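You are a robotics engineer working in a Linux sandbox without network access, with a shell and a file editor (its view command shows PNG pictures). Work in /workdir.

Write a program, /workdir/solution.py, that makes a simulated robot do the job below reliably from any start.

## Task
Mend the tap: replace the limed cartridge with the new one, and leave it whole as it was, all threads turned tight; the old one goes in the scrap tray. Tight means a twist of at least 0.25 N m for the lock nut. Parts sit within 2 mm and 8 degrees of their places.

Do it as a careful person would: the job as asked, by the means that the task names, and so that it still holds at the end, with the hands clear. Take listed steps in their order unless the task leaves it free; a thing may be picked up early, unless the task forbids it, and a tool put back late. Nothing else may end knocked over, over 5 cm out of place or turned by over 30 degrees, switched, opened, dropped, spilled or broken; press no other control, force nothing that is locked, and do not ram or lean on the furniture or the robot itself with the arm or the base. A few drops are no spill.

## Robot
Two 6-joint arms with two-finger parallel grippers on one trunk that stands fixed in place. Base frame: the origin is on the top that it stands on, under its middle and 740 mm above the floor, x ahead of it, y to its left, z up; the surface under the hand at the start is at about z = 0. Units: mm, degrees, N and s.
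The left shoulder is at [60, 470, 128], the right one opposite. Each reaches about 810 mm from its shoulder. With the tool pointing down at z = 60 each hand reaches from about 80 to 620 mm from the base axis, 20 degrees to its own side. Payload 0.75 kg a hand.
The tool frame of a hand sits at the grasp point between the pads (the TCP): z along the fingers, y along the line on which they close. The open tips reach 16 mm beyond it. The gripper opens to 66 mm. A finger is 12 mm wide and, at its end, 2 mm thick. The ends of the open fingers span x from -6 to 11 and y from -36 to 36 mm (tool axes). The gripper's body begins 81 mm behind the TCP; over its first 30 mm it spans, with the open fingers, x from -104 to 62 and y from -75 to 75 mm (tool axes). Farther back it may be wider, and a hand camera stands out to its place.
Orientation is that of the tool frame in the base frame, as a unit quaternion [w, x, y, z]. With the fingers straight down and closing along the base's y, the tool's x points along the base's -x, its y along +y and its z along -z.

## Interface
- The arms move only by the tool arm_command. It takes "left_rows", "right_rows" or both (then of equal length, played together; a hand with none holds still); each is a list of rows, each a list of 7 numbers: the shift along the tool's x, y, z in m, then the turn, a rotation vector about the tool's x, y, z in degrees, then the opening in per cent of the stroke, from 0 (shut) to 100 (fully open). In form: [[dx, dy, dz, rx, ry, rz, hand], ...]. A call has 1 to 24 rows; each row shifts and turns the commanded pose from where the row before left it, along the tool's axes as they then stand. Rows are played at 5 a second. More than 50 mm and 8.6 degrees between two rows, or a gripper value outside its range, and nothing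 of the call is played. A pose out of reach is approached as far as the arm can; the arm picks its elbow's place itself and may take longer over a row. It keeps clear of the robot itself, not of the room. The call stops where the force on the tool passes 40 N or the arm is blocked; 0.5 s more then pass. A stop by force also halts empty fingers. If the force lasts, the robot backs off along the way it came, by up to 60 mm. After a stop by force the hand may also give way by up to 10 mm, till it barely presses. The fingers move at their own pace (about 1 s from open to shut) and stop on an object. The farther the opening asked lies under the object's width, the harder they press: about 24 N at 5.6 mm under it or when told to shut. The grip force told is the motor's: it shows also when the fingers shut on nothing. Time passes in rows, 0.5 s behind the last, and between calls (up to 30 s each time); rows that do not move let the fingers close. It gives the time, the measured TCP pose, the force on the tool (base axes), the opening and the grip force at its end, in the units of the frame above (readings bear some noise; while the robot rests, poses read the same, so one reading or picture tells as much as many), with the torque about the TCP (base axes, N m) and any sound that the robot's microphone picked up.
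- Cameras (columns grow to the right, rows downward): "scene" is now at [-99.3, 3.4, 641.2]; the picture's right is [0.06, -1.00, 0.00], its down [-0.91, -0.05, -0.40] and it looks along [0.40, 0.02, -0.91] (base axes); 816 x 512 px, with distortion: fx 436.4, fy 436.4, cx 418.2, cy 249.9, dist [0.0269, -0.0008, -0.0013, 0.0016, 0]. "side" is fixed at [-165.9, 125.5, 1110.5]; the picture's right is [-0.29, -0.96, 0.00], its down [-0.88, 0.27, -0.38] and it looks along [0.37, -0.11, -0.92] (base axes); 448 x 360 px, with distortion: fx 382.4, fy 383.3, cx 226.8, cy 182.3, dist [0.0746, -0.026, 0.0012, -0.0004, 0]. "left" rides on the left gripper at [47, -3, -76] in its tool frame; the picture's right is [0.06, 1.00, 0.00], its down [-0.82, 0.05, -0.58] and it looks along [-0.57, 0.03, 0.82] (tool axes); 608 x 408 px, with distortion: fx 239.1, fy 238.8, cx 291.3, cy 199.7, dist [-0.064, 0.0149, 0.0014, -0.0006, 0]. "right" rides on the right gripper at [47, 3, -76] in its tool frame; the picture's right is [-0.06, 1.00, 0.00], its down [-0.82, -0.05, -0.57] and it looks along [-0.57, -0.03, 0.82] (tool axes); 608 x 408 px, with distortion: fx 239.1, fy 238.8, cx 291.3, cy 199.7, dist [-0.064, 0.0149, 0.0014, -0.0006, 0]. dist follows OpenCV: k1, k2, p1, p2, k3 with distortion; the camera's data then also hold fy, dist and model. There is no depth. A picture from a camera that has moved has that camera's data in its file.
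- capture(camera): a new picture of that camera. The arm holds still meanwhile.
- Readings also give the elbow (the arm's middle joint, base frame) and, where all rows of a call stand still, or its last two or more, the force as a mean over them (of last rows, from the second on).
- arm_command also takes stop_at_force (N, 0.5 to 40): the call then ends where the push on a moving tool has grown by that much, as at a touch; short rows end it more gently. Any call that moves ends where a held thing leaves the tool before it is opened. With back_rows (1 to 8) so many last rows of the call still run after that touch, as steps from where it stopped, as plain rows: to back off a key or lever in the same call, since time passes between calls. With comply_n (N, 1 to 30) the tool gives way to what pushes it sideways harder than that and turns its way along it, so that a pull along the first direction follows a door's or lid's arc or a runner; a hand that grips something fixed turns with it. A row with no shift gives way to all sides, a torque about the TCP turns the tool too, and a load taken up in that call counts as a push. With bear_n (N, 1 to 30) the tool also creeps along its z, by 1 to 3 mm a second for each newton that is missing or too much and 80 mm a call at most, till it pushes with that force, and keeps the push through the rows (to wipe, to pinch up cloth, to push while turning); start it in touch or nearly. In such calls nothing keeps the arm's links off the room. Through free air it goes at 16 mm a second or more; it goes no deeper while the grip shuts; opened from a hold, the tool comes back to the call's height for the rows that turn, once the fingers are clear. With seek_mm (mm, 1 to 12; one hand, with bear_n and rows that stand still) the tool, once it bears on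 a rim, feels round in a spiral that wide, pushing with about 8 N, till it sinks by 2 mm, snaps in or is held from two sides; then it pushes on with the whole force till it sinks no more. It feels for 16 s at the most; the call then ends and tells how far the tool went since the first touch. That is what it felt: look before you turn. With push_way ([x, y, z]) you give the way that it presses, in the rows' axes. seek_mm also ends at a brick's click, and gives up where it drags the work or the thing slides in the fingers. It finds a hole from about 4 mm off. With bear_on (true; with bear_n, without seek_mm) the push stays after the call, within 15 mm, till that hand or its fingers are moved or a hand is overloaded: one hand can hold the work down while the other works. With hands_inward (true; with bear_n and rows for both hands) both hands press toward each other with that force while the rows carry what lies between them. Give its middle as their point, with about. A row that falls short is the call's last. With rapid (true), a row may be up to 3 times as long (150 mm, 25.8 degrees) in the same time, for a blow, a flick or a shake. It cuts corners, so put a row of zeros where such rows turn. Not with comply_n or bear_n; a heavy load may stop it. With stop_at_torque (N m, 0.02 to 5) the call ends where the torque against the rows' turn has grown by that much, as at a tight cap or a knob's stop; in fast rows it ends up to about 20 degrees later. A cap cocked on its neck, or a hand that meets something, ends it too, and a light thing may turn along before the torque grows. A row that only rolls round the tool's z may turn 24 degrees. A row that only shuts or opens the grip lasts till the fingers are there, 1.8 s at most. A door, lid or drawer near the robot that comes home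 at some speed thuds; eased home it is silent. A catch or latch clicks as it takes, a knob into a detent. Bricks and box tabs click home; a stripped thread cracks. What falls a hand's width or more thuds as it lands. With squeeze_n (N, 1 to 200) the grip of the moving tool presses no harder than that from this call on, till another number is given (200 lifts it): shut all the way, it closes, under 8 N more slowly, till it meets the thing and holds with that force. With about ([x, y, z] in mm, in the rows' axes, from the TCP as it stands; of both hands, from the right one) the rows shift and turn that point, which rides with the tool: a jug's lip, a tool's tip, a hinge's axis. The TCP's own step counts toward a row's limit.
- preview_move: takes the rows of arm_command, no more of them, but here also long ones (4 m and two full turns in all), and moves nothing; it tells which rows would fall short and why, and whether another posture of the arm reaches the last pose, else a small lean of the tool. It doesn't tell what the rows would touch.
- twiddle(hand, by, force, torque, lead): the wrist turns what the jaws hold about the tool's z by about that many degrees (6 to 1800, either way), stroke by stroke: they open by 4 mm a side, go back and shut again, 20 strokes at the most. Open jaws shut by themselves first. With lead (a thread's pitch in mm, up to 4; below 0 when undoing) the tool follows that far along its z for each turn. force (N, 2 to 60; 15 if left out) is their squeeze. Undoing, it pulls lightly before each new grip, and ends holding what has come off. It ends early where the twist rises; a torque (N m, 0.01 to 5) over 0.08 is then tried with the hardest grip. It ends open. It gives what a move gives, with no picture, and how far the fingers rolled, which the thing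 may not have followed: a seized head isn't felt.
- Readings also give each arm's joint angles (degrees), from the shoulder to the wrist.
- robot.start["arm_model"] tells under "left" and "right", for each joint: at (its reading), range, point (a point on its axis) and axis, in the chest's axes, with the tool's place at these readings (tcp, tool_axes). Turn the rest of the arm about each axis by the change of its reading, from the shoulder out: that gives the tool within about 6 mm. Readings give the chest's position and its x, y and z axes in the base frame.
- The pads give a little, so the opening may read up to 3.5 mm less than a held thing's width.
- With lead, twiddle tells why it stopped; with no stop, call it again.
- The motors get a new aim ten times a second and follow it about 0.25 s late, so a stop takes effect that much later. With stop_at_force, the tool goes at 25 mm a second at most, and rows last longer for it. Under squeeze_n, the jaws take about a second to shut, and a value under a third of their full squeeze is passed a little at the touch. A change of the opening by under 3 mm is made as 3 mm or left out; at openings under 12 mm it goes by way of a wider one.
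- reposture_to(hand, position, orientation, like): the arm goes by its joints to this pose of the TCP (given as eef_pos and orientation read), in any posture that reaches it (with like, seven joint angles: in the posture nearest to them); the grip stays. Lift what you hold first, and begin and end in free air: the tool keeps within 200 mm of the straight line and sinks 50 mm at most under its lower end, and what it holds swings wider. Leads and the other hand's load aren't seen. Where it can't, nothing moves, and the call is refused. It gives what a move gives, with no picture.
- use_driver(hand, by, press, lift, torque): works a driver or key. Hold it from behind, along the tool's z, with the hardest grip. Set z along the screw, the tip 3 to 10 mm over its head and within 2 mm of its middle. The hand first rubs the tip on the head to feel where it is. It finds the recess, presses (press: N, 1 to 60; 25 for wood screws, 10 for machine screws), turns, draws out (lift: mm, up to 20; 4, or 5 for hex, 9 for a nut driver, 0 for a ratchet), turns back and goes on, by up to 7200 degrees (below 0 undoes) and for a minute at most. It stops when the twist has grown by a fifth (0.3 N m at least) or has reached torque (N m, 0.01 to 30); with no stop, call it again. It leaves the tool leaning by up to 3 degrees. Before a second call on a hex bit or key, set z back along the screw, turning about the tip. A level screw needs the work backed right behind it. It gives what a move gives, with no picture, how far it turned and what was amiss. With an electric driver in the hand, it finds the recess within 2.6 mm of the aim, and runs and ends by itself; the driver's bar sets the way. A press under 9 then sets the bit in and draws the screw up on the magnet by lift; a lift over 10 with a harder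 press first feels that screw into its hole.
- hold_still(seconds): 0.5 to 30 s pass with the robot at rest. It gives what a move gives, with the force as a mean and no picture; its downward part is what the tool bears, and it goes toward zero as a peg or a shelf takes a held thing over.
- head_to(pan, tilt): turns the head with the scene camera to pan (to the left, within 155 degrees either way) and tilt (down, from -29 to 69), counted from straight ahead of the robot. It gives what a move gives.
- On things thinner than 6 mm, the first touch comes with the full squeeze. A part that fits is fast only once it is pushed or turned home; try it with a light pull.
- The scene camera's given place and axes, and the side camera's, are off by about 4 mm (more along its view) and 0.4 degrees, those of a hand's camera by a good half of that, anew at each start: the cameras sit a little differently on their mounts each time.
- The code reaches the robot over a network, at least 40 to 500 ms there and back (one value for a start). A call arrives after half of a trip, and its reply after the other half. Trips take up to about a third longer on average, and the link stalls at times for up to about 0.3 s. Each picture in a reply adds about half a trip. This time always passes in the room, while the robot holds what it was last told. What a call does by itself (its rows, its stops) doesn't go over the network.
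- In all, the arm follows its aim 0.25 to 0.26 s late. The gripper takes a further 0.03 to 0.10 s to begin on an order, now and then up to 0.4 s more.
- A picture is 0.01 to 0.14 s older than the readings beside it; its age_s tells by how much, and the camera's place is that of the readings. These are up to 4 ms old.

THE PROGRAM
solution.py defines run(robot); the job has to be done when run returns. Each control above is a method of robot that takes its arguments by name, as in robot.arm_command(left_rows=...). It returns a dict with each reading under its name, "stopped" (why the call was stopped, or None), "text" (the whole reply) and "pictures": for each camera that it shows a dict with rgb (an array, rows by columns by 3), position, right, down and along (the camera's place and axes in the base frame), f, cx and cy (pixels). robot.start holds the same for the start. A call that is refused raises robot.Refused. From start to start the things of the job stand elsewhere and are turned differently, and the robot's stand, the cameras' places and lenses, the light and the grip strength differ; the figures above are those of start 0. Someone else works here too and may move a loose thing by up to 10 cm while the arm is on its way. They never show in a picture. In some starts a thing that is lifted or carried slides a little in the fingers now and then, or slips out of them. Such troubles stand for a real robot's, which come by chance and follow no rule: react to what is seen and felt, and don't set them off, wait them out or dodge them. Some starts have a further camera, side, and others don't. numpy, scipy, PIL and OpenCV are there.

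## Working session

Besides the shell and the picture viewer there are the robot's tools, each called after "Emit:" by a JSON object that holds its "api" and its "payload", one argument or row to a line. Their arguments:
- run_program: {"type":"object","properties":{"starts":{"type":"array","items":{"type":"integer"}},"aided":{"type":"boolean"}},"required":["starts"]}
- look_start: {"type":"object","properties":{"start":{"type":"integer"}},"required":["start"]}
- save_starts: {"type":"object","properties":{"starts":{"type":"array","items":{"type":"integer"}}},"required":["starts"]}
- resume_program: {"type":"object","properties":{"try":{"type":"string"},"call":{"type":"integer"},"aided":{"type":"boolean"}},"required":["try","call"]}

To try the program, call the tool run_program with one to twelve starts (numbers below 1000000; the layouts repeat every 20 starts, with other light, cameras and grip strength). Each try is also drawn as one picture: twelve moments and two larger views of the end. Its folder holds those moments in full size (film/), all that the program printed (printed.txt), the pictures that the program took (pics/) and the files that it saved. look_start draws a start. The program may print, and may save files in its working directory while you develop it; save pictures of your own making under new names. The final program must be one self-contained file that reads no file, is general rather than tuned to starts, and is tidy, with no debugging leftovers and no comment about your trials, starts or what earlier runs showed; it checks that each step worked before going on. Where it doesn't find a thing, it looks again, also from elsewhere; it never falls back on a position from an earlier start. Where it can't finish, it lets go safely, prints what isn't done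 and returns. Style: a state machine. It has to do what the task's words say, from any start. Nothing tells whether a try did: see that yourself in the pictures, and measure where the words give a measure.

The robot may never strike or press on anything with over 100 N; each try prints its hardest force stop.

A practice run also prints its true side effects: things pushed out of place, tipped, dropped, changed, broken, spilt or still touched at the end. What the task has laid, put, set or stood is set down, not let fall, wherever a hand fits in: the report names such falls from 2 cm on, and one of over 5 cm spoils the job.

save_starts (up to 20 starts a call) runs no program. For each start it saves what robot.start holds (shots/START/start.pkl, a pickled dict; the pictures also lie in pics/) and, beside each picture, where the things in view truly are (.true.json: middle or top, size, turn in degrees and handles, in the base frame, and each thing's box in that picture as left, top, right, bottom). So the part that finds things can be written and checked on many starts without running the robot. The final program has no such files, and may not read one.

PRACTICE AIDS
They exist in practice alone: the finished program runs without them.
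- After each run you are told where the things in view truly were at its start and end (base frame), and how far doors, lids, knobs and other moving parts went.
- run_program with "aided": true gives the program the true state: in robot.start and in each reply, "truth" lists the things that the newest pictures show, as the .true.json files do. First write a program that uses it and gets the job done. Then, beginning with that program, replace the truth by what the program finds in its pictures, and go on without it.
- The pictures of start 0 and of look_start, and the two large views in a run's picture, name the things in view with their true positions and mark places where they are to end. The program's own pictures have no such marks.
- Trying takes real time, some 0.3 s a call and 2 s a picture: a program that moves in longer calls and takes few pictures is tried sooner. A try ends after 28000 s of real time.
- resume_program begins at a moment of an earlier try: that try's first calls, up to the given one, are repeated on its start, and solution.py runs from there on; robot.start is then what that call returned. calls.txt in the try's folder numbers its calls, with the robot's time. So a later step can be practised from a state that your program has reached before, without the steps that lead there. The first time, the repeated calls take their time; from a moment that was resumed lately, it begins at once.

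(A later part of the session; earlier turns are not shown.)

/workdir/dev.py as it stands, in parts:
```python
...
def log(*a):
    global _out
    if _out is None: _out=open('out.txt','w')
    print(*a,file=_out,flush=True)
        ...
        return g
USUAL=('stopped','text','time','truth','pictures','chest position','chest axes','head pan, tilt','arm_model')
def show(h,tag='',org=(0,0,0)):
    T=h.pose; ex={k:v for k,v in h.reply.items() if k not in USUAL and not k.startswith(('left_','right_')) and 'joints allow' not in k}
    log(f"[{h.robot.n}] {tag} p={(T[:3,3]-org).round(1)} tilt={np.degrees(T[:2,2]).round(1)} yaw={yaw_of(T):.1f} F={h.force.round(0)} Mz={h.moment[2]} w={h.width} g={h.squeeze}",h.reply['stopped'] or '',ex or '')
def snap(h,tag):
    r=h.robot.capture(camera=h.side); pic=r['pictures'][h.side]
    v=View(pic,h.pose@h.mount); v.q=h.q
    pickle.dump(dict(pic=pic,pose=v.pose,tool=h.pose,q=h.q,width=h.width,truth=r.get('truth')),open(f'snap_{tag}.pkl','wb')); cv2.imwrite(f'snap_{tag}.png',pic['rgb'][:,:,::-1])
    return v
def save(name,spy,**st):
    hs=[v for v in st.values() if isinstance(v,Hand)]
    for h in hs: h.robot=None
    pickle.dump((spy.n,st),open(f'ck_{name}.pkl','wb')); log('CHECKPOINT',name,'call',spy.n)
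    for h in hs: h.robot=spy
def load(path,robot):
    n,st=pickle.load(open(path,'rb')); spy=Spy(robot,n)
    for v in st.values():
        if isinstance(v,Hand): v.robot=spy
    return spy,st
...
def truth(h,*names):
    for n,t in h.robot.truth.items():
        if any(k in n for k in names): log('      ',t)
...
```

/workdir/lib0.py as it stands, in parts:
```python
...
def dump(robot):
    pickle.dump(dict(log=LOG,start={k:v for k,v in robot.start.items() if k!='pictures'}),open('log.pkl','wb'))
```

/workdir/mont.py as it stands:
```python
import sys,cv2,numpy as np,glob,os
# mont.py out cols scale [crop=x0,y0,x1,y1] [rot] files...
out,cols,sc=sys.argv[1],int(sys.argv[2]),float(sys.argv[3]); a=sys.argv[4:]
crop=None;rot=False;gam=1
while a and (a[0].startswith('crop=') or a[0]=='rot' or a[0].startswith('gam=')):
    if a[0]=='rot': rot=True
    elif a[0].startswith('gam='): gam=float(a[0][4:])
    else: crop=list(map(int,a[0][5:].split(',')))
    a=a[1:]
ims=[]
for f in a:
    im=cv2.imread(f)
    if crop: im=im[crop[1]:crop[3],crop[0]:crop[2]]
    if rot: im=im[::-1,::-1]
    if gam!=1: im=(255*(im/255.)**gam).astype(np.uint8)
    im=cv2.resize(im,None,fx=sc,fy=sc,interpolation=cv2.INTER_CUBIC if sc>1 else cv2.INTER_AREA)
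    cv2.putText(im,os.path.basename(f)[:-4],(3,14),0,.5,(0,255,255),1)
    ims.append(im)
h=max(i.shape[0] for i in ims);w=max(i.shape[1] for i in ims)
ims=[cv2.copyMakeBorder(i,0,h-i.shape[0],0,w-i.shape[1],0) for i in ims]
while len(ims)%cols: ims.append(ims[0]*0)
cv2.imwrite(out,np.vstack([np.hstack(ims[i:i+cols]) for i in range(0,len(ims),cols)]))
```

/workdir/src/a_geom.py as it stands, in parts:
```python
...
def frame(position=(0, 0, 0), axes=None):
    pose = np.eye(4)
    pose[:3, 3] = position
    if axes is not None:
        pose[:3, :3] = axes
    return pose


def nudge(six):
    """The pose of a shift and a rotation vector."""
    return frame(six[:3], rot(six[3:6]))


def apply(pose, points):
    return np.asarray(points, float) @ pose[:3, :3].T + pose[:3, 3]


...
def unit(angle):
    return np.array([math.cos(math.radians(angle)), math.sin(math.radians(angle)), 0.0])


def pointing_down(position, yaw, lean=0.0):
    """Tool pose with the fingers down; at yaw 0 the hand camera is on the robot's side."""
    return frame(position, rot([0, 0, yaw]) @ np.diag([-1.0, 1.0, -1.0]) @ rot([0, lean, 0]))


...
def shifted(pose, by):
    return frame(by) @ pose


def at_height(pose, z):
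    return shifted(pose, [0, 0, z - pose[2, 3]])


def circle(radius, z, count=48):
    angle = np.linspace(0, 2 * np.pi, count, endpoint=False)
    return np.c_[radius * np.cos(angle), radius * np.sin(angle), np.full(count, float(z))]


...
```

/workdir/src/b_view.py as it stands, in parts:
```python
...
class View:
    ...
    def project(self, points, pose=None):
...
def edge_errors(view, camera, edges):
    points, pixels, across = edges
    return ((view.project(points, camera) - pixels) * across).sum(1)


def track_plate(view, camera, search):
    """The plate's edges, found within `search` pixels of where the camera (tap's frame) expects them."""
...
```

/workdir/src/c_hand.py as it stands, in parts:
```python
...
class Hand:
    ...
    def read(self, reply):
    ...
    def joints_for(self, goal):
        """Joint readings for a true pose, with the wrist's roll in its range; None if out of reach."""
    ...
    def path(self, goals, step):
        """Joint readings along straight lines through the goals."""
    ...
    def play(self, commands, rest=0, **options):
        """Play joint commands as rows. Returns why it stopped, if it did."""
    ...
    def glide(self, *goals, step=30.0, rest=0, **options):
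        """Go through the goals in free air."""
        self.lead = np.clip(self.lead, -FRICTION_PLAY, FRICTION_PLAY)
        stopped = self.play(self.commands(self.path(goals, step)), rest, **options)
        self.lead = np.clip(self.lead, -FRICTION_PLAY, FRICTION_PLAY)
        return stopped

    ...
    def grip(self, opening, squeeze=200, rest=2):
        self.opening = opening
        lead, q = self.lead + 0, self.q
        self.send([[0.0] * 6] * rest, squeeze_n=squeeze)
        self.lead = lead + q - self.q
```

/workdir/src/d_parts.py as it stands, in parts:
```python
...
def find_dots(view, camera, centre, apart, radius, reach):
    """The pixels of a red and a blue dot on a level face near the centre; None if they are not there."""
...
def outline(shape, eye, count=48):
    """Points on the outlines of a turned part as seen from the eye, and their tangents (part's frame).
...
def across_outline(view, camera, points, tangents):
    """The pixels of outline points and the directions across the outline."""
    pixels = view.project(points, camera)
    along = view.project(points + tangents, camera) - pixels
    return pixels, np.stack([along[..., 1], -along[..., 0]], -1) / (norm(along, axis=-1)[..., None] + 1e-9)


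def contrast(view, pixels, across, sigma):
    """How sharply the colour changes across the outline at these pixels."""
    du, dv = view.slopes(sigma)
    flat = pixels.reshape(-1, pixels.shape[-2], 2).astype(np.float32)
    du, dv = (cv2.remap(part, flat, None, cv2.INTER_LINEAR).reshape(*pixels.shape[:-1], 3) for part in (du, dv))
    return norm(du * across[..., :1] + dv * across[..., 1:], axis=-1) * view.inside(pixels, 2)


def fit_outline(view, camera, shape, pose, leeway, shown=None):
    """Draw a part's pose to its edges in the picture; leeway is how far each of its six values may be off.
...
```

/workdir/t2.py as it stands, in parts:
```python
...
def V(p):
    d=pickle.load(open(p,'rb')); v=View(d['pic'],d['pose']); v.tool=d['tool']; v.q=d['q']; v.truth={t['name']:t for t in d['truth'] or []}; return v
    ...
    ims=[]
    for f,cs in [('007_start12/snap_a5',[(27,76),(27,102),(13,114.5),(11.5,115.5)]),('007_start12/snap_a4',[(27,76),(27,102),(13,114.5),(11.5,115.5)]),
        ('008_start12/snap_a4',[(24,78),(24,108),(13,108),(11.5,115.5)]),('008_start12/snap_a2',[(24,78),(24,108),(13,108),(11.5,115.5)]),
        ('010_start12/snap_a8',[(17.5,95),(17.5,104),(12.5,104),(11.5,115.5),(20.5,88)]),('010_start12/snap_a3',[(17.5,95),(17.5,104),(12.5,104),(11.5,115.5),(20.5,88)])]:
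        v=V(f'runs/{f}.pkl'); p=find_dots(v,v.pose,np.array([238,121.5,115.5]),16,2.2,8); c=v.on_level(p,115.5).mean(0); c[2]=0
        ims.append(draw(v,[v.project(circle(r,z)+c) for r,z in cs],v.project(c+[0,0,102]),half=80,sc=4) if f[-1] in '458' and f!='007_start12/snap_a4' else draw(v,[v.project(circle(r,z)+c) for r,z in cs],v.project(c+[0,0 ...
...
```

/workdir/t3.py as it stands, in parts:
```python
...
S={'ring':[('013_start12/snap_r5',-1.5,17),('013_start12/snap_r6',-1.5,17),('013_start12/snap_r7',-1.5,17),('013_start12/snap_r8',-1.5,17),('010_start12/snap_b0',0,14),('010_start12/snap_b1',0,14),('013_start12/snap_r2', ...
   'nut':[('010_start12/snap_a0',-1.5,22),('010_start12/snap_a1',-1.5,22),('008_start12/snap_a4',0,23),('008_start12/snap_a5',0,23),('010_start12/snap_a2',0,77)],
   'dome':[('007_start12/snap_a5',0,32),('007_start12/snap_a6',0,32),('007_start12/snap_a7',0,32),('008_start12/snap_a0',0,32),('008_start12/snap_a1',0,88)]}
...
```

View /workdir/v/m.png

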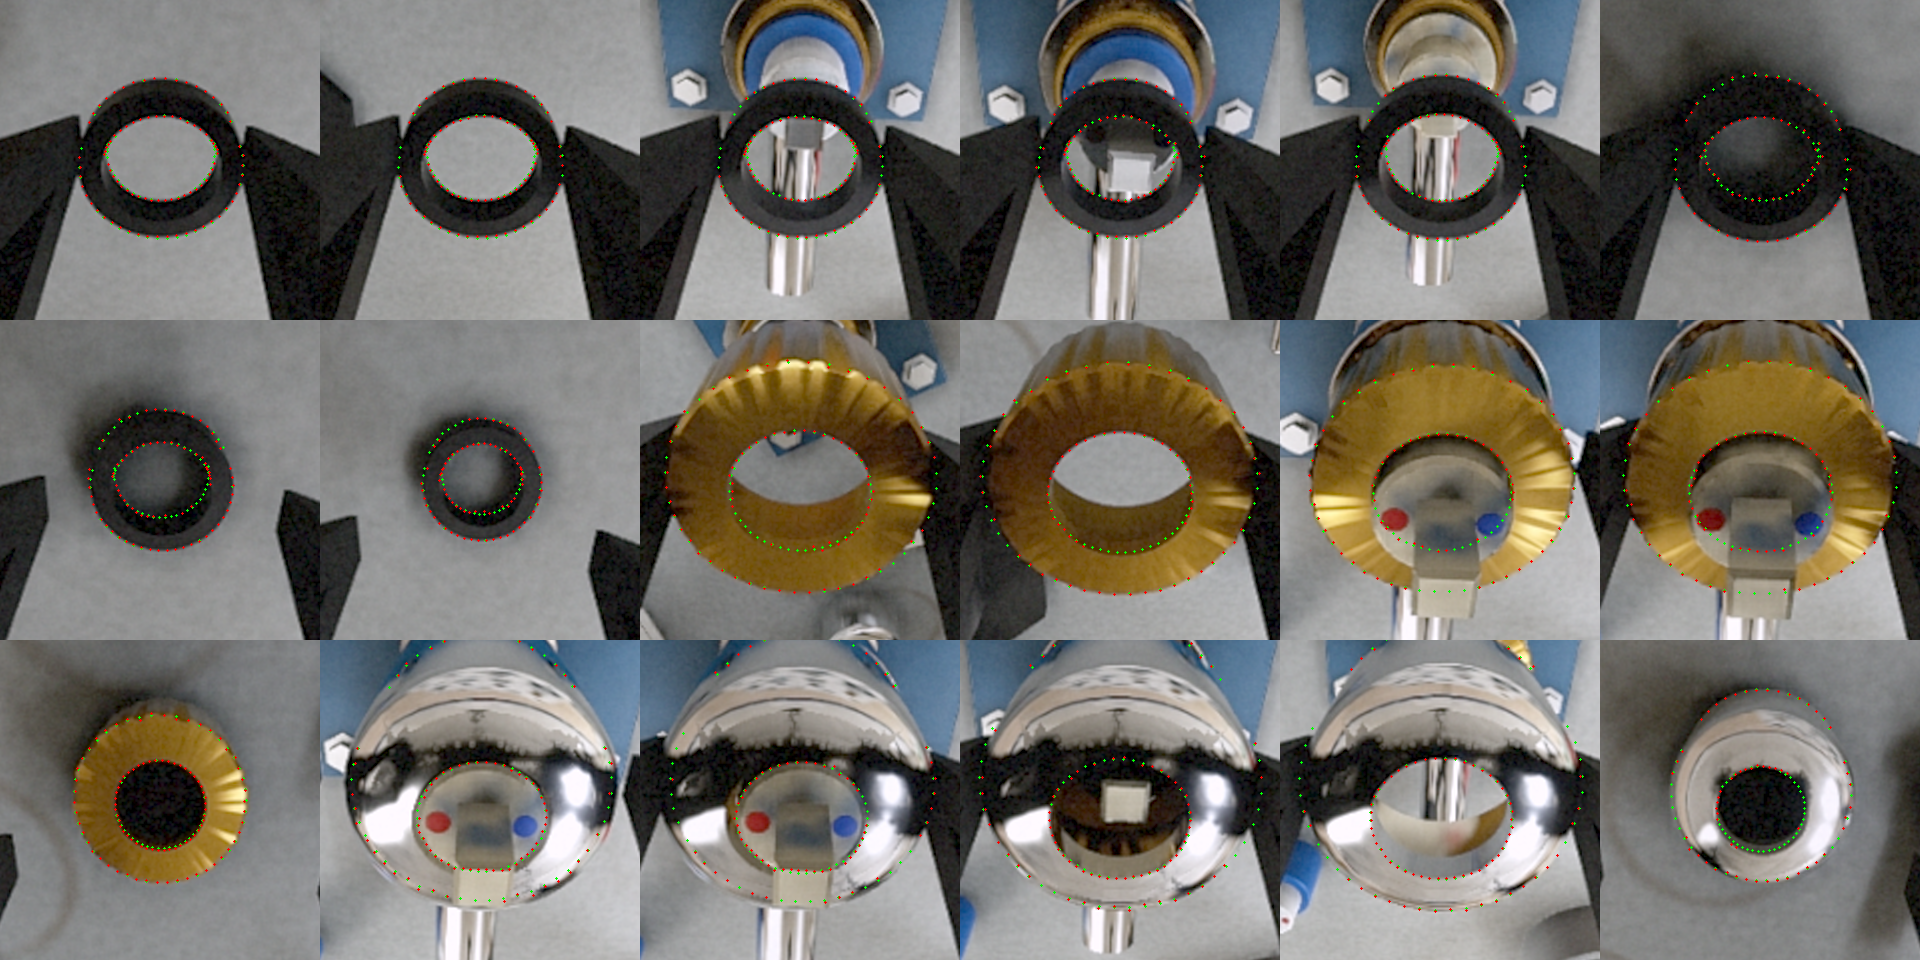

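```bash
cd /workdir && cat >> dev.py <<'EOF'
DOWN=np.diag([1.,-1,-1])
RING=[(1,[(17.5,0),(17.5,8.6)]),(-1,[(12.5,0),(12.5,8.6)])]
NUT=[(1,[(23.6,30)]),(-1,[(12.4,30)])]
def search(v,C,shape,T,rx,ry,rz,sig=1.2,st=.7,tilts=(0,)):
    best=None
    for t in tilts:
        T1=T@frame([0,0,5])@nudge([0,0,0,0,t,0])@frame([0,0,-5])
        loc=inv(T1)@C; pts,tg=outline(shape,loc[:3,3])
        g=np.stack(np.meshgrid(*[np.arange(-r,r+.01,st) for r in (rx,ry,rz)]),-1).reshape(-1,1,3)
        px,ac=across_outline(v,loc,pts+g,tg); c=contrast(v,px,ac,sig); s=(c/(c+.4)).mean(1)
        if best is None or s.max()>best[1]: best=T1@frame(g[s.argmax(),0]),s.max()
    return best
def inhand(h,shape,T,tag,tilts=(0,),tp=3):
    v=snap(h,tag); C=h.mount
    T,s=search(v,C,shape,T,3.5,1.4,3.5,tilts=tilts); T,sh=fit_outline(v,C,shape,T,np.array([3,3,3,.5,tp,.1]))
    log('   inhand',T[:3,3],np.degrees(T[:2,2]),round(s,2),round(sh,2)); return T
def move(h,G,step=30,K=.6,rest=0,**k):
    q0=h.q.copy(); path=h.path([G],step); h.lead=np.clip(h.lead,-FRICTION_PLAY,FRICTION_PLAY)
    lead,mark,cs=h.lead.copy(),h.q.copy(),[]; s=np.zeros(6)
    for q in path:
        mv=np.abs(q-mark)>.04; s[mv]=np.sign(q-mark)[mv]; lead[mv]=(s*FRICTION_PLAY)[mv]; mark[mv]=q[mv]; cs.append(q+lead)
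    st=h.play(cs,rest,**k); l1=h.lead.copy()
    if not st:
        moved=(s!=0)&((h.q-q0)*s>0.03)
        h.lead=np.where(moved,l1+K*(s*FRICTION_PLAY-l1),l1); h.lead=np.clip(h.lead,-FRICTION_PLAY,FRICTION_PLAY)
    return st
EOF
cat > solution.py <<'EOF'
import sys; sys.path.insert(0,'/workdir')
from dev import *
def run(robot):
    spy,st=load('/workdir/runs/013_start12/ck_ringover.pkl',robot); h,tap=st['h'],st['tap']; o=tap[:3,3]
    P=lambda x,y,z,yaw,lean=0: tap@pointing_down([x,y,z],yaw,lean)
    ax=np.array([238.1,121.3,0]); rng=np.random.default_rng(1)
    h.grip(0,rest=3,squeeze=200); show(h,'hard',o)
    T=frame([-3,-.5,18],DOWN)
    for d in (0,0,.5,.5,.8,.8,1,1,1.3,1.3,1.6,1.6,2,2):
        move(h,P(0,0,160,-180),step=5,rest=1); T=inhand(h,RING,T,'t',tilts=(-10,-5,0,5,10),tp=1); truth(h,'ring')
        off=d*unit(rng.uniform(0,360)); mid=apply(T,[0,0,2])
        def G(z):
            g=P(0,0,0,-180); return shifted(g,ax+off+[0,0,z]-apply(g,mid))
        tr=[]
        for z in (132,126,122,119,116,113,110,104):
            s=move(h,G(z),step=2,**({'stop_at_force':6} if z<119 else {})); p=apply(h.pose,mid)-ax; tr.append(f'{p.round(1)}')
            if s: break
        log(d,'STOP' if s else 'ok',' '.join(tr[2:]),h.force)
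EOF
```

```text
(no output)
```

Emit:
{"api": "resume_program", "payload": {
  "try": "013_start12",
  "call": 330,
  "aided": true
}}

```text
start 12: the program ran to its end; ended at 614 s after 129 calls; force stops 0; side effects: mx ring is still touched; picture: runs/016_start12/film.png
truly, at the start (base frame, mm): cartridge middle [82.0, 215.0, 40.0], turned 89.0 degrees; dome cover middle [238.0, 120.0, 95.0], turned -90.0 degrees; tap lever middle [204.0, 120.0, 132.0], turned -90.0 degrees; scrap tray top [168.0, -110.0, 4.0], turned -97.0 degrees; toilet roll middle [418.0, -500.0, 49.0], turned -11.0 degrees; leaflet middle [507.0, 131.0, 133.0], turned -102.0 degrees; airer arm middle [498.0, -220.0, 6.0], turned 6.0 degrees
truly, at the end (base frame, mm): cartridge middle [238.0, 120.0, 93.0], turned -92.0 degrees; pressure ring middle [239.0, 120.0, 120.0], turned -91.0 degrees; dome cover middle [299.0, 329.0, 19.0], turned -89.0 degrees; tap lever middle [265.0, 250.0, 17.0], turned -91.0 degrees; lock nut middle [221.0, 334.0, 15.0], turned -56.0 degrees; limed cartridge middle [258.0, 11.0, 40.0], turned -89.0 degrees; scrap tray top [168.0, -110.0, 4.0], turned -97.0 degrees; leaflet middle [507.0, 131.0, 133.0], turned -102.0 degrees; scrap tray middle [168.0, -110.0, 15.0], turned -97.0 degrees; toilet roll middle [418.0, -500.0, 49.0], turned -11.0 degrees; airer arm middle [498.0, -220.0, 6.0], turned 6.0 degrees
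```

```bash
cd /workdir && D=$(ls -d runs/*/ | tail -1); cat ${D}out.txt | cut -c1-260
```

```text
[331] hard p=[ -0.5   0.3 135.7] tilt=[-0.1  0.1] yaw=179.8 F=[-1.  1.  1.] Mz=0.09 w=33.8 g=32.4  
   inhand [-3.13 -0.55 17.8 ] [1.64 0.39] 0.81 0.81
       {'name': 'pressure ring', 'centre': [236.0, 122.0, 144.0], 'size': [35.0, 35.0, 9.0], 'yaw': -90.0, 'tilt': 1, 'foot_top_z': [140.0, 149.0]}
0 ok [  0.2   0.5 122. ] [ -0.4  -0.1 118.6] [  0.3  -0.2 116. ] [ -1.    0.2 113.5] [ -0.1   0.2 110. ] [ -0.1  -0.  103.6] [-0.3 -0.4  2.3]
   inhand [-3.17 -0.56 17.86] [1.77 0.59] 0.82 0.81
       {'name': 'pressure ring', 'centre': [236.0, 121.0, 146.0], 'size': [35.0, 35.0, 9.0], 'yaw': -90.0, 'tilt': 1, 'foot_top_z': [142.0, 151.0]}
0 STOP [ -0.1   0.6 121.9] [  0.5  -0.5 118.7] [ -0.7   0.6 113.4] [ -1.3  -0.4 112.4] [-0.9  0.5 -0.1]
   inhand [-3.08 -0.55 17.71] [1.77 0.64] 0.82 0.86
       {'name': 'pressure ring', 'centre': [234.0, 122.0, 146.0], 'size': [35.0, 35.0, 9.0], 'yaw': -90.0, 'tilt': 1, 'foot_top_z': [141.0, 151.0]}
0.5 ok [  1.4   0.4 123.5] [  0.9   0.9 118.8] [  0.2   0.9 116.1] [ -0.2  -0.2 112.5] [ -0.1   0.7 109.5] [  0.1   0.  104.1] [-0.9 -0.5  1. ]
   inhand [-3.12 -0.53 17.6 ] [2.45 0.68] 0.82 0.83
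       {'name': 'pressure ring', 'centre': [236.0, 122.0, 145.0], 'size': [35.0, 35.0, 9.0], 'yaw': -90.0, 'tilt': 2, 'foot_top_z': [140.0, 150.0]}
0.5 ok [  1.2  -0.5 121.7] [  0.7  -0.1 119.5] [ -0.2  -0.2 117.2] [  0.3   0.3 112.4] [  0.1  -0.5 108.5] [ -0.   -0.6 104.7] [-0.8  0.7  2.3]
   inhand [-3.14 -0.54 17.67] [2.53 0.71] 0.82 0.83
       {'name': 'pressure ring', 'centre': [236.0, 122.0, 145.0], 'size': [35.0, 35.0, 9.0], 'yaw': -90.0, 'tilt': 1, 'foot_top_z': [140.0, 150.0]}
0.8 ok [ -0.5   1.5 122.1] [ -1.1   0.4 117.8] [ -0.    0.7 116. ] [ -0.7   1.4 111.3] [ -0.1  -0.2 110.3] [ -0.7   0.8 104.9] [ 0.  -1.2  2.2]
   inhand [-3.17 -0.55 17.72] [2.51 0.68] 0.82 0.83
       {'name': 'pressure ring', 'centre': [236.0, 122.0, 145.0], 'size': [35.0, 35.0, 9.0], 'yaw': -90.0, 'tilt': 1, 'foot_top_z': [140.0, 150.0]}
0.8 ok [ -0.2   0.5 121.9] [ -0.3   0.1 118.2] [ -0.9   0.9 114.3] [ -0.5   0.4 112.4] [ -1.3   0.4 110.1] [ -0.6   0.8 104.5] [-0.7 -1.2  1.8]
   inhand [-3.23 -0.52 17.79] [2.76 0.74] 0.82 0.84
       {'name': 'pressure ring', 'centre': [237.0, 123.0, 146.0], 'size': [35.0, 35.0, 9.0], 'yaw': -91.0, 'tilt': 1, 'foot_top_z': [141.0, 151.0]}
1 STOP [ -0.6   0.6 119.9] [  0.9  -1.1 118.4] [  1.   -1.5 116.8] [  1.1  -1.  115.3] [-0.8 -0.9  1.7]
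   inhand [-3.24 -0.54 17.44] [4.25 0.78] 0.82 0.83
       {'name': 'pressure ring', 'centre': [236.0, 120.0, 150.0], 'size': [35.0, 35.0, 9.0], 'yaw': -90.0, 'tilt': 3, 'foot_top_z': [144.0, 155.0]}
1 ok [ -0.5   0.1 121.9] [ -1.2   0.7 118.8] [ -0.2   0.  115.6] [ -0.7   0.7 112.1] [ -0.9   0.7 109.9] [ -1.1  -0.  104.6] [ 0.6 -1.7  1.9]
   inhand [-3.28 -0.54 17.48] [4.39 0.79] 0.81 0.85
       {'name': 'pressure ring', 'centre': [236.0, 122.0, 144.0], 'size': [35.0, 35.0, 9.0], 'yaw': -91.0, 'tilt': 3, 'foot_top_z': [139.0, 150.0]}
1.3 ok [ -1.3   0.7 118.8] [ -0.7  -1.5 118.4] [ -1.4  -0.8 116.1] [ -1.6  -0.1 114.4] [ -0.8  -0.7 109.3] [ -1.5   0.2 103. ] [ 0.2 -0.4  1.5]
   inhand [-3.26 -0.55 17.47] [4.36 0.77] 0.81 0.84
       {'name': 'pressure ring', 'centre': [236.0, 120.0, 146.0], 'size': [35.0, 35.0, 9.0], 'yaw': -91.0, 'tilt': 3, 'foot_top_z': [140.0, 152.0]}
1.3 STOP [  1.2   0.9 122. ] [  1.7   0.2 119.2] [  1.8   0.9 116. ] [  1.6   0.2 115.3] [0.  0.9 1.6]
   inhand [-3.64 -0.53 17.5 ] [7.76 0.78] 0.82 0.83
       {'name': 'pressure ring', 'centre': [237.0, 120.0, 151.0], 'size': [35.0, 35.0, 9.0], 'yaw': -91.0, 'tilt': 5, 'foot_top_z': [145.0, 157.0]}
1.6 STOP [  0.3  -1.9 121.7] [ -0.2  -1.6 119.3] [ -0.   -2.3 117. ] [  0.2  -2.1 116.2] [0.7 0.2 0.6]
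   inhand [-3.56 -0.53 17.4 ] [7.51 0.78] 0.82 0.82
       {'name': 'pressure ring', 'centre': [237.0, 121.0, 148.0], 'size': [35.0, 35.0, 9.0], 'yaw': -91.0, 'tilt': 6, 'foot_top_z': [142.0, 154.0]}
1.6 ok [ -1.8   0.1 120.9] [ -0.9  -0.6 120.3] [ -1.7  -0.1 114. ] [ -1.5  -0.3 113.6] [ -1.1  -0.9 108.9] [ -1.4  -0.4 104. ] [ 0.1 -0.8  1.3]
   inhand [-3.36 -0.51 17.1 ] [7.16 0.72] 0.81 0.85
       {'name': 'pressure ring', 'centre': [233.0, 121.0, 144.0], 'size': [35.0, 35.0, 9.0], 'yaw': -91.0, 'tilt': 6, 'foot_top_z': [138.0, 151.0]}
2 STOP [ -0.2   1.4 121.9] [ -0.9   1.9 117.7] [ -0.9   1.7 117.4] [ -1.1   2.5 117.2] [-0.2  2.5  0.4]
   inhand [-3.41 -0.5  17.3 ] [6.42 0.67] 0.82 0.85
       {'name': 'pressure ring', 'centre': [237.0, 123.0, 150.0], 'size': [35.0, 35.0, 9.0], 'yaw': -91.0, 'tilt': 5, 'foot_top_z': [144.0, 156.0]}
2 STOP [  0.8  -2.4 122. ] [  0.7  -1.8 117.8] [  0.9  -2.3 116.8] [  0.4  -0.2 116.6] [-0.4  2.7 -1.1]
```

```bash
cd /workdir && cat > solution.py <<'EOF'
import sys; sys.path.insert(0,'/workdir')
from dev import *
def sides(h,c,tag,zc):
    for i,(yaw,lean,back,z) in enumerate(((-180,-35,45,45),(-90,-35,45,45),(-180,0,-20,50),(-90,0,0,45))):
        h.glide(pointing_down(c+[0,0,zc+z]-back*unit(yaw),yaw,lean),rest=2); snap(h,f'{tag}{i}')
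def run(robot):
    spy,st=load('/workdir/runs/013_start12/ck_ringover.pkl',robot); h,tap=st['h'],st['tap']; o=tap[:3,3]
    P=lambda x,y,z,yaw,lean=0: tap@pointing_down([x,y,z],yaw,lean)
    ax=np.array([238.1,121.3,0])
    h.grip(0,rest=3,squeeze=200)
    def lower(mid,zs,free,force=6):
        for z in zs:
            g=P(0,0,0,-180); G=shifted(g,ax+[0,0,z]-apply(g,mid))
            s=move(h,G,step=2 if z<free+10 else 5,**({'stop_at_force':force} if z<free else {})); log('  ',z,apply(h.pose,mid)-ax,h.force,'STOP' if s else '')
            if s: return True
    mid=np.array([-3.1,-.55,15.8])
    lower(mid,(126,122,119,116,113,110,104,94),119); truth(h,'ring')
    h.grip(50,rest=2); move(h,at_height(h.pose,130),step=4); move(h,P(0,0,165,-180),rest=1); snap(h,'ring'); truth(h,'ring')
    h.grip(66,rest=2)
    sides(h,np.array([299,329,0.]),'dome',38)
    h.glide(pointing_down([221,334,120],-180))
    sides(h,np.array([221,334,0.]),'nut',30)
    c=np.array([221,334,0.]); h.glide(pointing_down(c+[0,0,70],-180),rest=1)
    for z in (50,36,26):
        v=snap(h,f'n{z}'); T,s=search(v,v.pose,NUT,frame(c),4.2,4.2,4.2); T,sh=fit_outline(v,v.pose,NUT,T,np.array([3,3,3,.3,.3,.1])); c=T[:3,3]; log('nut',c,s,sh)
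        move(h,pointing_down(c+[0,0,z],-180),step=4)
    show(h,'at'); h.grip(0,rest=4); show(h,'shut')
    move(h,at_height(h.pose,165),step=15,rest=1); T=inhand(h,NUT,frame([0,0,26],DOWN),'nh0',tp=1); truth(h,'nut')
    h.glide(P(0,0,172,-180),rest=1); T=inhand(h,NUT,T,'nh1',tp=1); truth(h,'nut')
    save('nutover',spy,h=h,tap=tap,T=T)
    mid=apply(T,[0,0,20])
    lower(mid,(155,140,130,124,120,117,114,111,108,105,100,95),150); truth(h,'nut','ring'); snap(h,'nh2')
    save('nuton',spy,h=h,tap=tap,T=T)
EOF
```

```text
(no output)
```

Emit:
{"api": "resume_program", "payload": {
  "try": "013_start12",
  "call": 330,
  "aided": true
}}

```text
start 12: the program crashed; ended at 479 s after 18 calls; force stops 0; side effects: none; picture: runs/017_start12/film.png
truly, at the start (base frame, mm): cartridge middle [82.0, 215.0, 40.0], turned 89.0 degrees; dome cover middle [238.0, 120.0, 95.0], turned -90.0 degrees; tap lever middle [204.0, 120.0, 132.0], turned -90.0 degrees; scrap tray top [168.0, -110.0, 4.0], turned -97.0 degrees; toilet roll middle [418.0, -500.0, 49.0], turned -11.0 degrees; leaflet middle [507.0, 131.0, 133.0], turned -102.0 degrees; airer arm middle [498.0, -220.0, 6.0], turned 6.0 degrees
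truly, at the end (base frame, mm): cartridge middle [238.0, 120.0, 93.0], turned -92.0 degrees; pressure ring middle [239.0, 120.0, 100.0], turned -90.0 degrees; dome cover middle [299.0, 329.0, 19.0], turned -89.0 degrees; tap lever middle [265.0, 250.0, 17.0], turned -91.0 degrees; lock nut middle [221.0, 334.0, 15.0], turned -56.0 degrees; limed cartridge middle [258.0, 11.0, 40.0], turned -89.0 degrees; scrap tray top [168.0, -110.0, 4.0], turned -97.0 degrees; toilet roll middle [418.0, -500.0, 49.0], turned -11.0 degrees; leaflet middle [507.0, 131.0, 133.0], turned -102.0 degrees; airer arm middle [498.0, -220.0, 6.0], turned 6.0 degrees
Traceback (most recent call last):
  File "solution.py", line 20, in run
    sides(h,np.array([299,329,0.]),'dome',38)
    ~~~~~^^^^^^^^^^^^^^^^^^^^^^^^^^^^^^^^^^^^
  File "solution.py", line 5, in sides
    h.glide(pointing_down(c+[0,0,zc+z]-back*unit(yaw),yaw,lean),rest=2); snap(h,f'{tag}{i}')
    ~~~~~~~^^^^^^^^^^^^^^^^^^^^^^^^^^^^^^^^^^^^^^^^^^^^^^^^^^^^^^^^^^^^
  File "/workdir/src/c_hand.py", line 134, in glide
    stopped = self.play(self.commands(self.path(goals, step)), rest, **options)
                                      ~~~~~~~~~^^^^^^^^^^^^^
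  File "/workdir/src/c_hand.py", line 78, in path
    raise Trouble("a place is out of reach")
dev.Trouble: a place is out of reach
```

```bash
cd /workdir && D=$(ls -d runs/*/ | tail -1); cat ${D}out.txt | cut -c1-260; python mont.py v/m.png 4 2 crop=170,20,420,260 gam=.7 ${D}snap_dome?.png ${D}snap_nut?.png ${D}snap_nh?.png ${D}snap_ring.png
```

```text
   126 [ -0.11   1.54 123.99] [-3.2  5.4 -1.3] 
   122 [  0.14   0.03 121.57] [0.8 0.7 1.3] 
   119 [  0.52  -0.58 118.78] [ 3.4 -5.6  0.4] 
   116 [ -0.39   0.08 115.66] [-0.5 -1.7  1.2] 
   113 [ -0.25   0.03 113.92] [ 0.7 -0.8  3.4] 
   110 [ -0.06   0.03 109.32] [ 0.1 -0.5  1.8] 
   104 [  0.03   0.16 103.89] [-0.2 -0.8  2.7] 
   94 [-0.18  0.5  96.15] [-2.1  1.6  1.2] STOP
       {'name': 'pressure ring', 'centre': [239.0, 120.0, 100.0], 'size': [35.0, 35.0, 9.0], 'yaw': -90.0, 'tilt': 1, 'foot_top_z': [95.0, 104.0]}
       {'name': 'pressure ring', 'centre': [239.0, 120.0, 100.0], 'size': [35.0, 35.0, 9.0], 'yaw': -90.0, 'tilt': 0, 'foot_top_z': [95.0, 104.0]}
[ WARN:0@0.026] global loadsave.cpp:275 findDecoder imread_('runs/017_start12/snap_nut?.png'): can't open/read file: check file path/integrity
Traceback (most recent call last):
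  File "/workdir/mont.py", line 13, in <module>
    if crop: im=im[crop[1]:crop[3],crop[0]:crop[2]]
                ~~^^^^^^^^^^^^^^^^^^^^^^^^^^^^^^^^^
TypeError: 'NoneType' object is not subscriptable
```

```bash
cd /workdir && python - <<'EOF'
s=open('solution.py').read()
s=s.replace("""        h.glide(pointing_down(c+[0,0,zc+z]-back*unit(yaw),yaw,lean),rest=2); snap(h,f'{tag}{i}')""","""        G=pointing_down(c+[0,0,zc+z]-back*unit(yaw),yaw,lean)
        if h.joints_for(G) is None: log('skip',yaw,lean); continue
        h.glide(G,rest=2); snap(h,f'{tag}{i}')""").replace("(-90,-35,45,45)","(-150,-25,65,25)").replace("(-90,0,0,45)","(-120,0,0,45)")
open('solution.py','w').write(s)
import pickle
m=pickle.load(open('shots/12/start.pkl','rb'))['arm_model']['left']; print(m['range'])
EOF
```

```text
[[-175.0, 175.0], [-104.0, 70.0], [0.0, 0.0], [2.0, 178.0], [-175.0, 175.0], [-105.0, 126.0], [-175.0, 175.0]]
```

Emit:
{"api": "resume_program", "payload": {
  "try": "013_start12",
  "call": 330,
  "aided": true
}}

```text
start 12: the program ran to its end; ended at 521 s after 52 calls; force stops 0; side effects: mx nut is still touched; picture: runs/018_start12/film.png
truly, at the start (base frame, mm): cartridge middle [82.0, 215.0, 40.0], turned 89.0 degrees; dome cover middle [238.0, 120.0, 95.0], turned -90.0 degrees; tap lever middle [204.0, 120.0, 132.0], turned -90.0 degrees; scrap tray top [168.0, -110.0, 4.0], turned -97.0 degrees; toilet roll middle [418.0, -500.0, 49.0], turned -11.0 degrees; leaflet middle [507.0, 131.0, 133.0], turned -102.0 degrees; airer arm middle [498.0, -220.0, 6.0], turned 6.0 degrees
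truly, at the end (base frame, mm): cartridge middle [238.0, 120.0, 93.0], turned -91.0 degrees; pressure ring middle [238.0, 120.0, 100.0], turned -90.0 degrees; dome cover middle [299.0, 329.0, 19.0], turned -89.0 degrees; tap lever middle [265.0, 250.0, 17.0], turned -91.0 degrees; lock nut middle [236.0, 120.0, 104.0], turned -56.0 degrees; limed cartridge middle [258.0, 11.0, 40.0], turned -89.0 degrees; scrap tray top [168.0, -110.0, 4.0], turned -97.0 degrees; scrap tray middle [168.0, -110.0, 15.0], turned -97.0 degrees; leaflet middle [507.0, 131.0, 133.0], turned -102.0 degrees; toilet roll middle [418.0, -500.0, 49.0], turned -11.0 degrees; airer arm middle [498.0, -220.0, 6.0], turned 6.0 degrees
```

```bash
cd /workdir && D=$(ls -d runs/*/ | tail -1); cat ${D}out.txt | cut -c1-260; python mont.py v/m.png 4 1.9 crop=170,20,420,260 gam=.7 ${D}snap_dome?.png ${D}snap_nut?.png ${D}snap_nh?.png ${D}snap_ring.png
```

```text
   126 [ -0.03   1.64 123.75] [-3.2  5.2 -1.4] 
   122 [ -0.05   0.49 121.95] [0.9 0.8 1.4] 
   119 [  0.64  -1.07 119.01] [ 1.3 -1.2  1.8] 
   116 [ -0.08  -0.51 115.32] [ 1.4 -1.1  1.8] 
   113 [ -0.98   0.02 113.51] [-0.4 -0.3  2.4] 
   110 [ -0.95  -0.01 108.74] [-0.2  0.9  1.2] 
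   104 [ -0.44   0.07 103.99] [-1.1 -0.3  2.6] 
   94 [-0.   -0.18 96.07] [-1.3  1.2  1.3] STOP
       {'name': 'pressure ring', 'centre': [239.0, 120.0, 100.0], 'size': [35.0, 35.0, 9.0], 'yaw': -90.0, 'tilt': 0, 'foot_top_z': [95.0, 104.0]}
       {'name': 'pressure ring', 'centre': [239.0, 120.0, 100.0], 'size': [35.0, 35.0, 9.0], 'yaw': -90.0, 'tilt': 0, 'foot_top_z': [95.0, 104.0]}
nut [218.25 335.31   3.16] 0.788421978448159 0.6875
nut [218.79 335.23   3.36] 0.7667532350109173 0.59375
nut [218.83 335.1    3.32] 0.7676232892052924 0.625
[368] at p=[219.8 334.1  29.5] tilt=[-0.1 -0. ] yaw=179.9 F=[-0. -0.  3.] Mz=-0.01 w=65.7 g=0.0  
[369] shut p=[219.3 335.6  28.3] tilt=[0.1 0.2] yaw=-179.6 F=[-1.  2.  3.] Mz=-0.08 w=46.5 g=33.0  
   inhand [ 1.44 -0.68 23.43] [-1.96  0.29] 0.69 0.57
       {'name': 'lock nut', 'centre': [219.0, 336.0, 149.0], 'size': [48.0, 48.0, 30.0], 'yaw': -55.0, 'tilt': 0, 'foot_top_z': [134.0, 164.0]}
   inhand [ 1.56 -0.91 23.28] [-1.99  0.62] 0.71 0.55
       {'name': 'lock nut', 'centre': [234.0, 122.0, 158.0], 'size': [48.0, 48.0, 30.0], 'yaw': -56.0, 'tilt': 0, 'foot_top_z': [143.0, 173.0]}
CHECKPOINT nutover call 373
   155 [  0.49  -1.34 155.51] [-0.3  0.   1.6] 
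   140 [ -0.12  -1.21 139.98] [-0.9 -0.6  1. ] 
   130 [ -0.13   0.53 128.6 ] [ 0.8 -1.1  1.5] 
   124 [ -0.03   0.54 123.98] [ 0.7 -0.5  1.2] 
   120 [ -0.73  -0.2  120.6 ] [ 0.2 -0.3  1.1] 
   117 [  0.02  -0.31 115.76] [-0.3  0.3  1.6] 
   114 [  0.24  -0.6  114.29] [-1.1 -0.3  1. ] 
   111 [ -0.08   0.13 112.05] [-0.2 -1.6 -0.9] STOP
       {'name': 'pressure ring', 'centre': [238.0, 120.0, 100.0], 'size': [35.0, 35.0, 9.0], 'yaw': -90.0, 'tilt': 0, 'foot_top_z': [95.0, 104.0]}
       {'name': 'lock nut', 'centre': [236.0, 120.0, 104.0], 'size': [48.0, 48.0, 30.0], 'yaw': -56.0, 'tilt': 0, 'foot_top_z': [89.0, 120.0]}
CHECKPOINT nuton call 382
```

View /workdir/v/m.png

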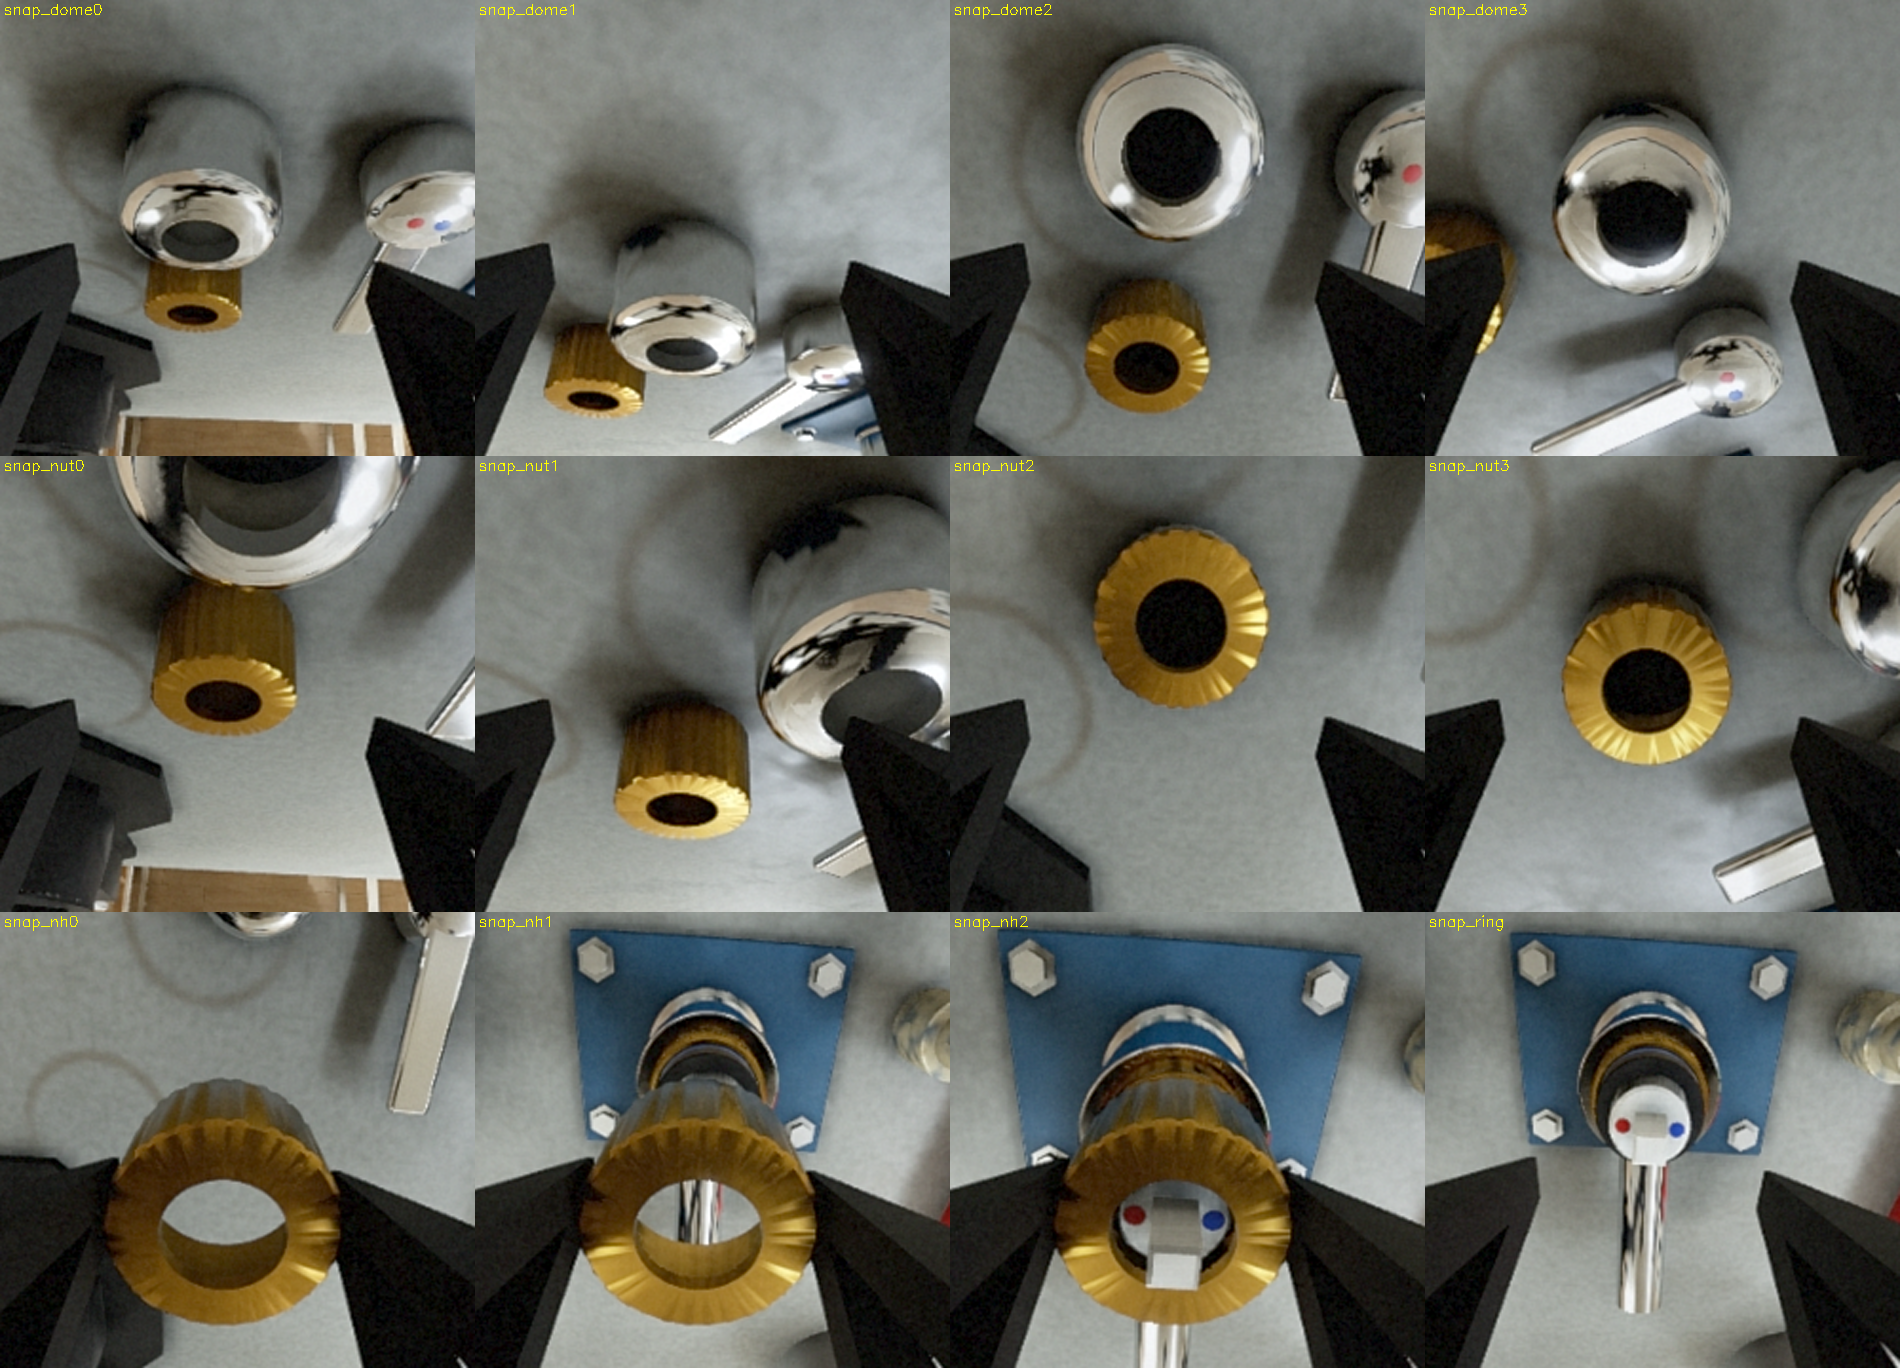

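```bash
cd /workdir && cat > t4.py <<'EOF'
from t2 import *
n,st=pickle.load(open('runs/011_start12/ck_new.pkl','rb')); tap=st['tap']
names={'dome':['007_start12/snap_a3','007_start12/snap_a4','007_start12/snap_a5'],
'nut':['008_start12/snap_a2','008_start12/snap_a3','008_start12/snap_a4','008_start12/snap_a5'],
'ring':['010_start12/snap_a3','010_start12/snap_a4','010_start12/snap_a6','010_start12/snap_a7','010_start12/snap_a8'],
'cart':['010_start12/snap_b3','010_start12/snap_b4']}
O=[]
for k,fs in names.items():
    for f in fs:
        v=V(f'runs/{f}.pkl'); C=inv(tap)@v.pose; e,C2=track_plate(v,C,10); p=find_dots(v,C,np.array([0,0,115.5]),16,2.2,8)
        O.append([k,f,v,C,e,p])
def f(x):
    D=x[:6].reshape(2,3); r=[]
    for i,(k,fn,v,C,e,p) in enumerate(O):
        d=x[6+6*i:12+6*i]; c=C@nudge(d)
        r+=[edge_errors(v,c,e),3*(v.project(D,c)-p).ravel(),d[:3]/5,d[3:]/2]
    return np.concatenate(r)
s=least_squares(f,np.r_[0,8,115.5,0,-8,115.5,np.zeros(6*len(O))],loss='soft_l1',f_scale=.4); x=s.x
print(x[:6],np.median(abs(s.fun)))
for i,o in enumerate(O):
    c=o[3]@nudge(x[6+6*i:12+6*i]); D=c@inv(o[3]); print(o[1],x[6+6*i:12+6*i],'at dots',apply(D,[0,0,115])-[0,0,115]); o[3]=c
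pickle.dump([(o[0],o[1],o[3]) for o in O],open('cams.pkl','wb'))
EOF
python t4.py
```

```text
[  0.01   8.05 115.64   0.05  -7.84 115.68] 0.14419123312469845
007_start12/snap_a3 [-1.45  0.62  0.27  0.18  0.46  0.28] at dots [-0.23  0.08 -0.05]
007_start12/snap_a4 [ 1.05  1.76 -1.16  0.14  0.1  -0.13] at dots [ 0.25 -1.37  1.73]
007_start12/snap_a5 [-1.2   0.56  0.57  0.42  0.52  0.25] at dots [-0.27  0.37 -0.49]
008_start12/snap_a2 [ 1.3   2.56 -0.8   0.39  0.16 -0.04] at dots [-0.04 -1.83  1.55]
008_start12/snap_a3 [-1.33  0.3   0.43  0.2   0.48  0.3 ] at dots [-0.06  0.06 -0.33]
008_start12/snap_a4 [-1.11  0.77  0.52  0.47  0.49  0.28] at dots [-0.41  0.4  -0.35]
008_start12/snap_a5 [-1.19  0.73  0.47  0.45  0.49  0.25] at dots [-0.39  0.5  -0.33]
010_start12/snap_a3 [ 1.67  1.81 -0.89  0.17  0.01 -0.1 ] at dots [ 0.08 -1.74  1.53]
010_start12/snap_a4 [ 2.67  3.27  0.14  0.23 -0.05 -0.37] at dots [-0.61 -2.55  2.33]
010_start12/snap_a6 [ 2.41 -1.91 -0.52 -0.45 -0.63 -0.48] at dots [-0.88  0.59 -0.28]
010_start12/snap_a7 [-0.91 -0.18  0.42  0.08  0.34  0.34] at dots [ 0.08 -0.03 -0.52]
010_start12/snap_a8 [-0.87  0.13  0.35  0.21  0.45  0.23] at dots [-0.04  0.16 -0.39]
010_start12/snap_b3 [-1.03  0.33  0.33  0.16  0.4   0.29] at dots [-0.1  -0.05 -0.23]
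010_start12/snap_b4 [-1.15  0.43  0.6   0.39  0.43  0.18] at dots [-0.19  0.44 -0.57]
```

```bash
cd /workdir && cat > t5.py <<'EOF'
from t2 import *
cams=pickle.load(open('cams.pkl','rb'))
def scan(kind,rs,zs,arc=None):
    S=np.zeros((len(zs),len(rs)))
    for k,f,C in cams:
        if k!=kind: continue
        v=V(f'runs/{f}.pkl'); rad=circle(1,0,96); tg=np.cross(rad,UP)
        for i,z in enumerate(zs):
            pts=rad[None]*rs[:,None,None]+[0,.1,z]
            px,ac=across_outline(v,C,pts,tg); c=contrast(v,px,ac,.7); S[i]+=(c/(c+.6)).mean(1)
    return S
from scipy.ndimage import maximum_filter
ims=[]
rs=np.arange(9,30,.1); zs=np.arange(72,122,.25)
for kind in ('nut','dome','ring','cart'):
    S=scan(kind,rs,zs); S/=sum(k==kind for k,_,_ in cams)
    pk=np.argwhere((S==maximum_filter(S,(9,9)))); pk=sorted(pk,key=lambda p:-S[p[0],p[1]])[:10]
    print(kind,[(round(rs[j],1).item(),zs[i].item(),round(S[i,j],2).item()) for i,j in pk])
    im=cv2.resize(np.clip((S[::-1]-.15)*500,0,255).astype(np.uint8),None,fx=2,fy=5); ims.append(im)
cv2.imwrite('v/m.png',np.hstack(ims))
EOF
python t5.py
```

```text
nut [(12.0, 114.5, 0.69), (23.6, 107.5, 0.67), (12.3, 107.75, 0.63), (25.7, 76.5, 0.6), (26.7, 76.75, 0.59), (9.9, 119.0, 0.55), (25.2, 87.5, 0.53), (24.0, 79.75, 0.53), (26.1, 86.0, 0.52), (9.9, 102.75, 0.51)]
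dome [(11.6, 115.0, 0.68), (12.9, 116.25, 0.66), (12.4, 116.75, 0.66), (22.0, 113.5, 0.6), (26.0, 108.5, 0.6), (25.9, 107.25, 0.6), (22.9, 113.0, 0.59), (25.5, 111.5, 0.59), (14.0, 110.5, 0.58), (10.1, 119.5, 0.57)]
ring [(12.1, 114.25, 0.68), (18.1, 97.25, 0.65), (25.8, 75.5, 0.64), (17.7, 103.75, 0.64), (17.2, 105.5, 0.63), (12.6, 105.75, 0.63), (13.1, 110.25, 0.62), (17.0, 96.5, 0.61), (20.7, 77.0, 0.59), (20.2, 91.0, 0.59)]
cart [(17.6, 95.25, 0.67), (25.6, 76.25, 0.65), (25.5, 74.25, 0.65), (26.7, 73.75, 0.61), (20.7, 79.5, 0.59), (21.0, 82.5, 0.59), (18.3, 84.25, 0.58), (19.7, 90.0, 0.57), (16.3, 88.5, 0.55), (17.2, 87.0, 0.54)]
```

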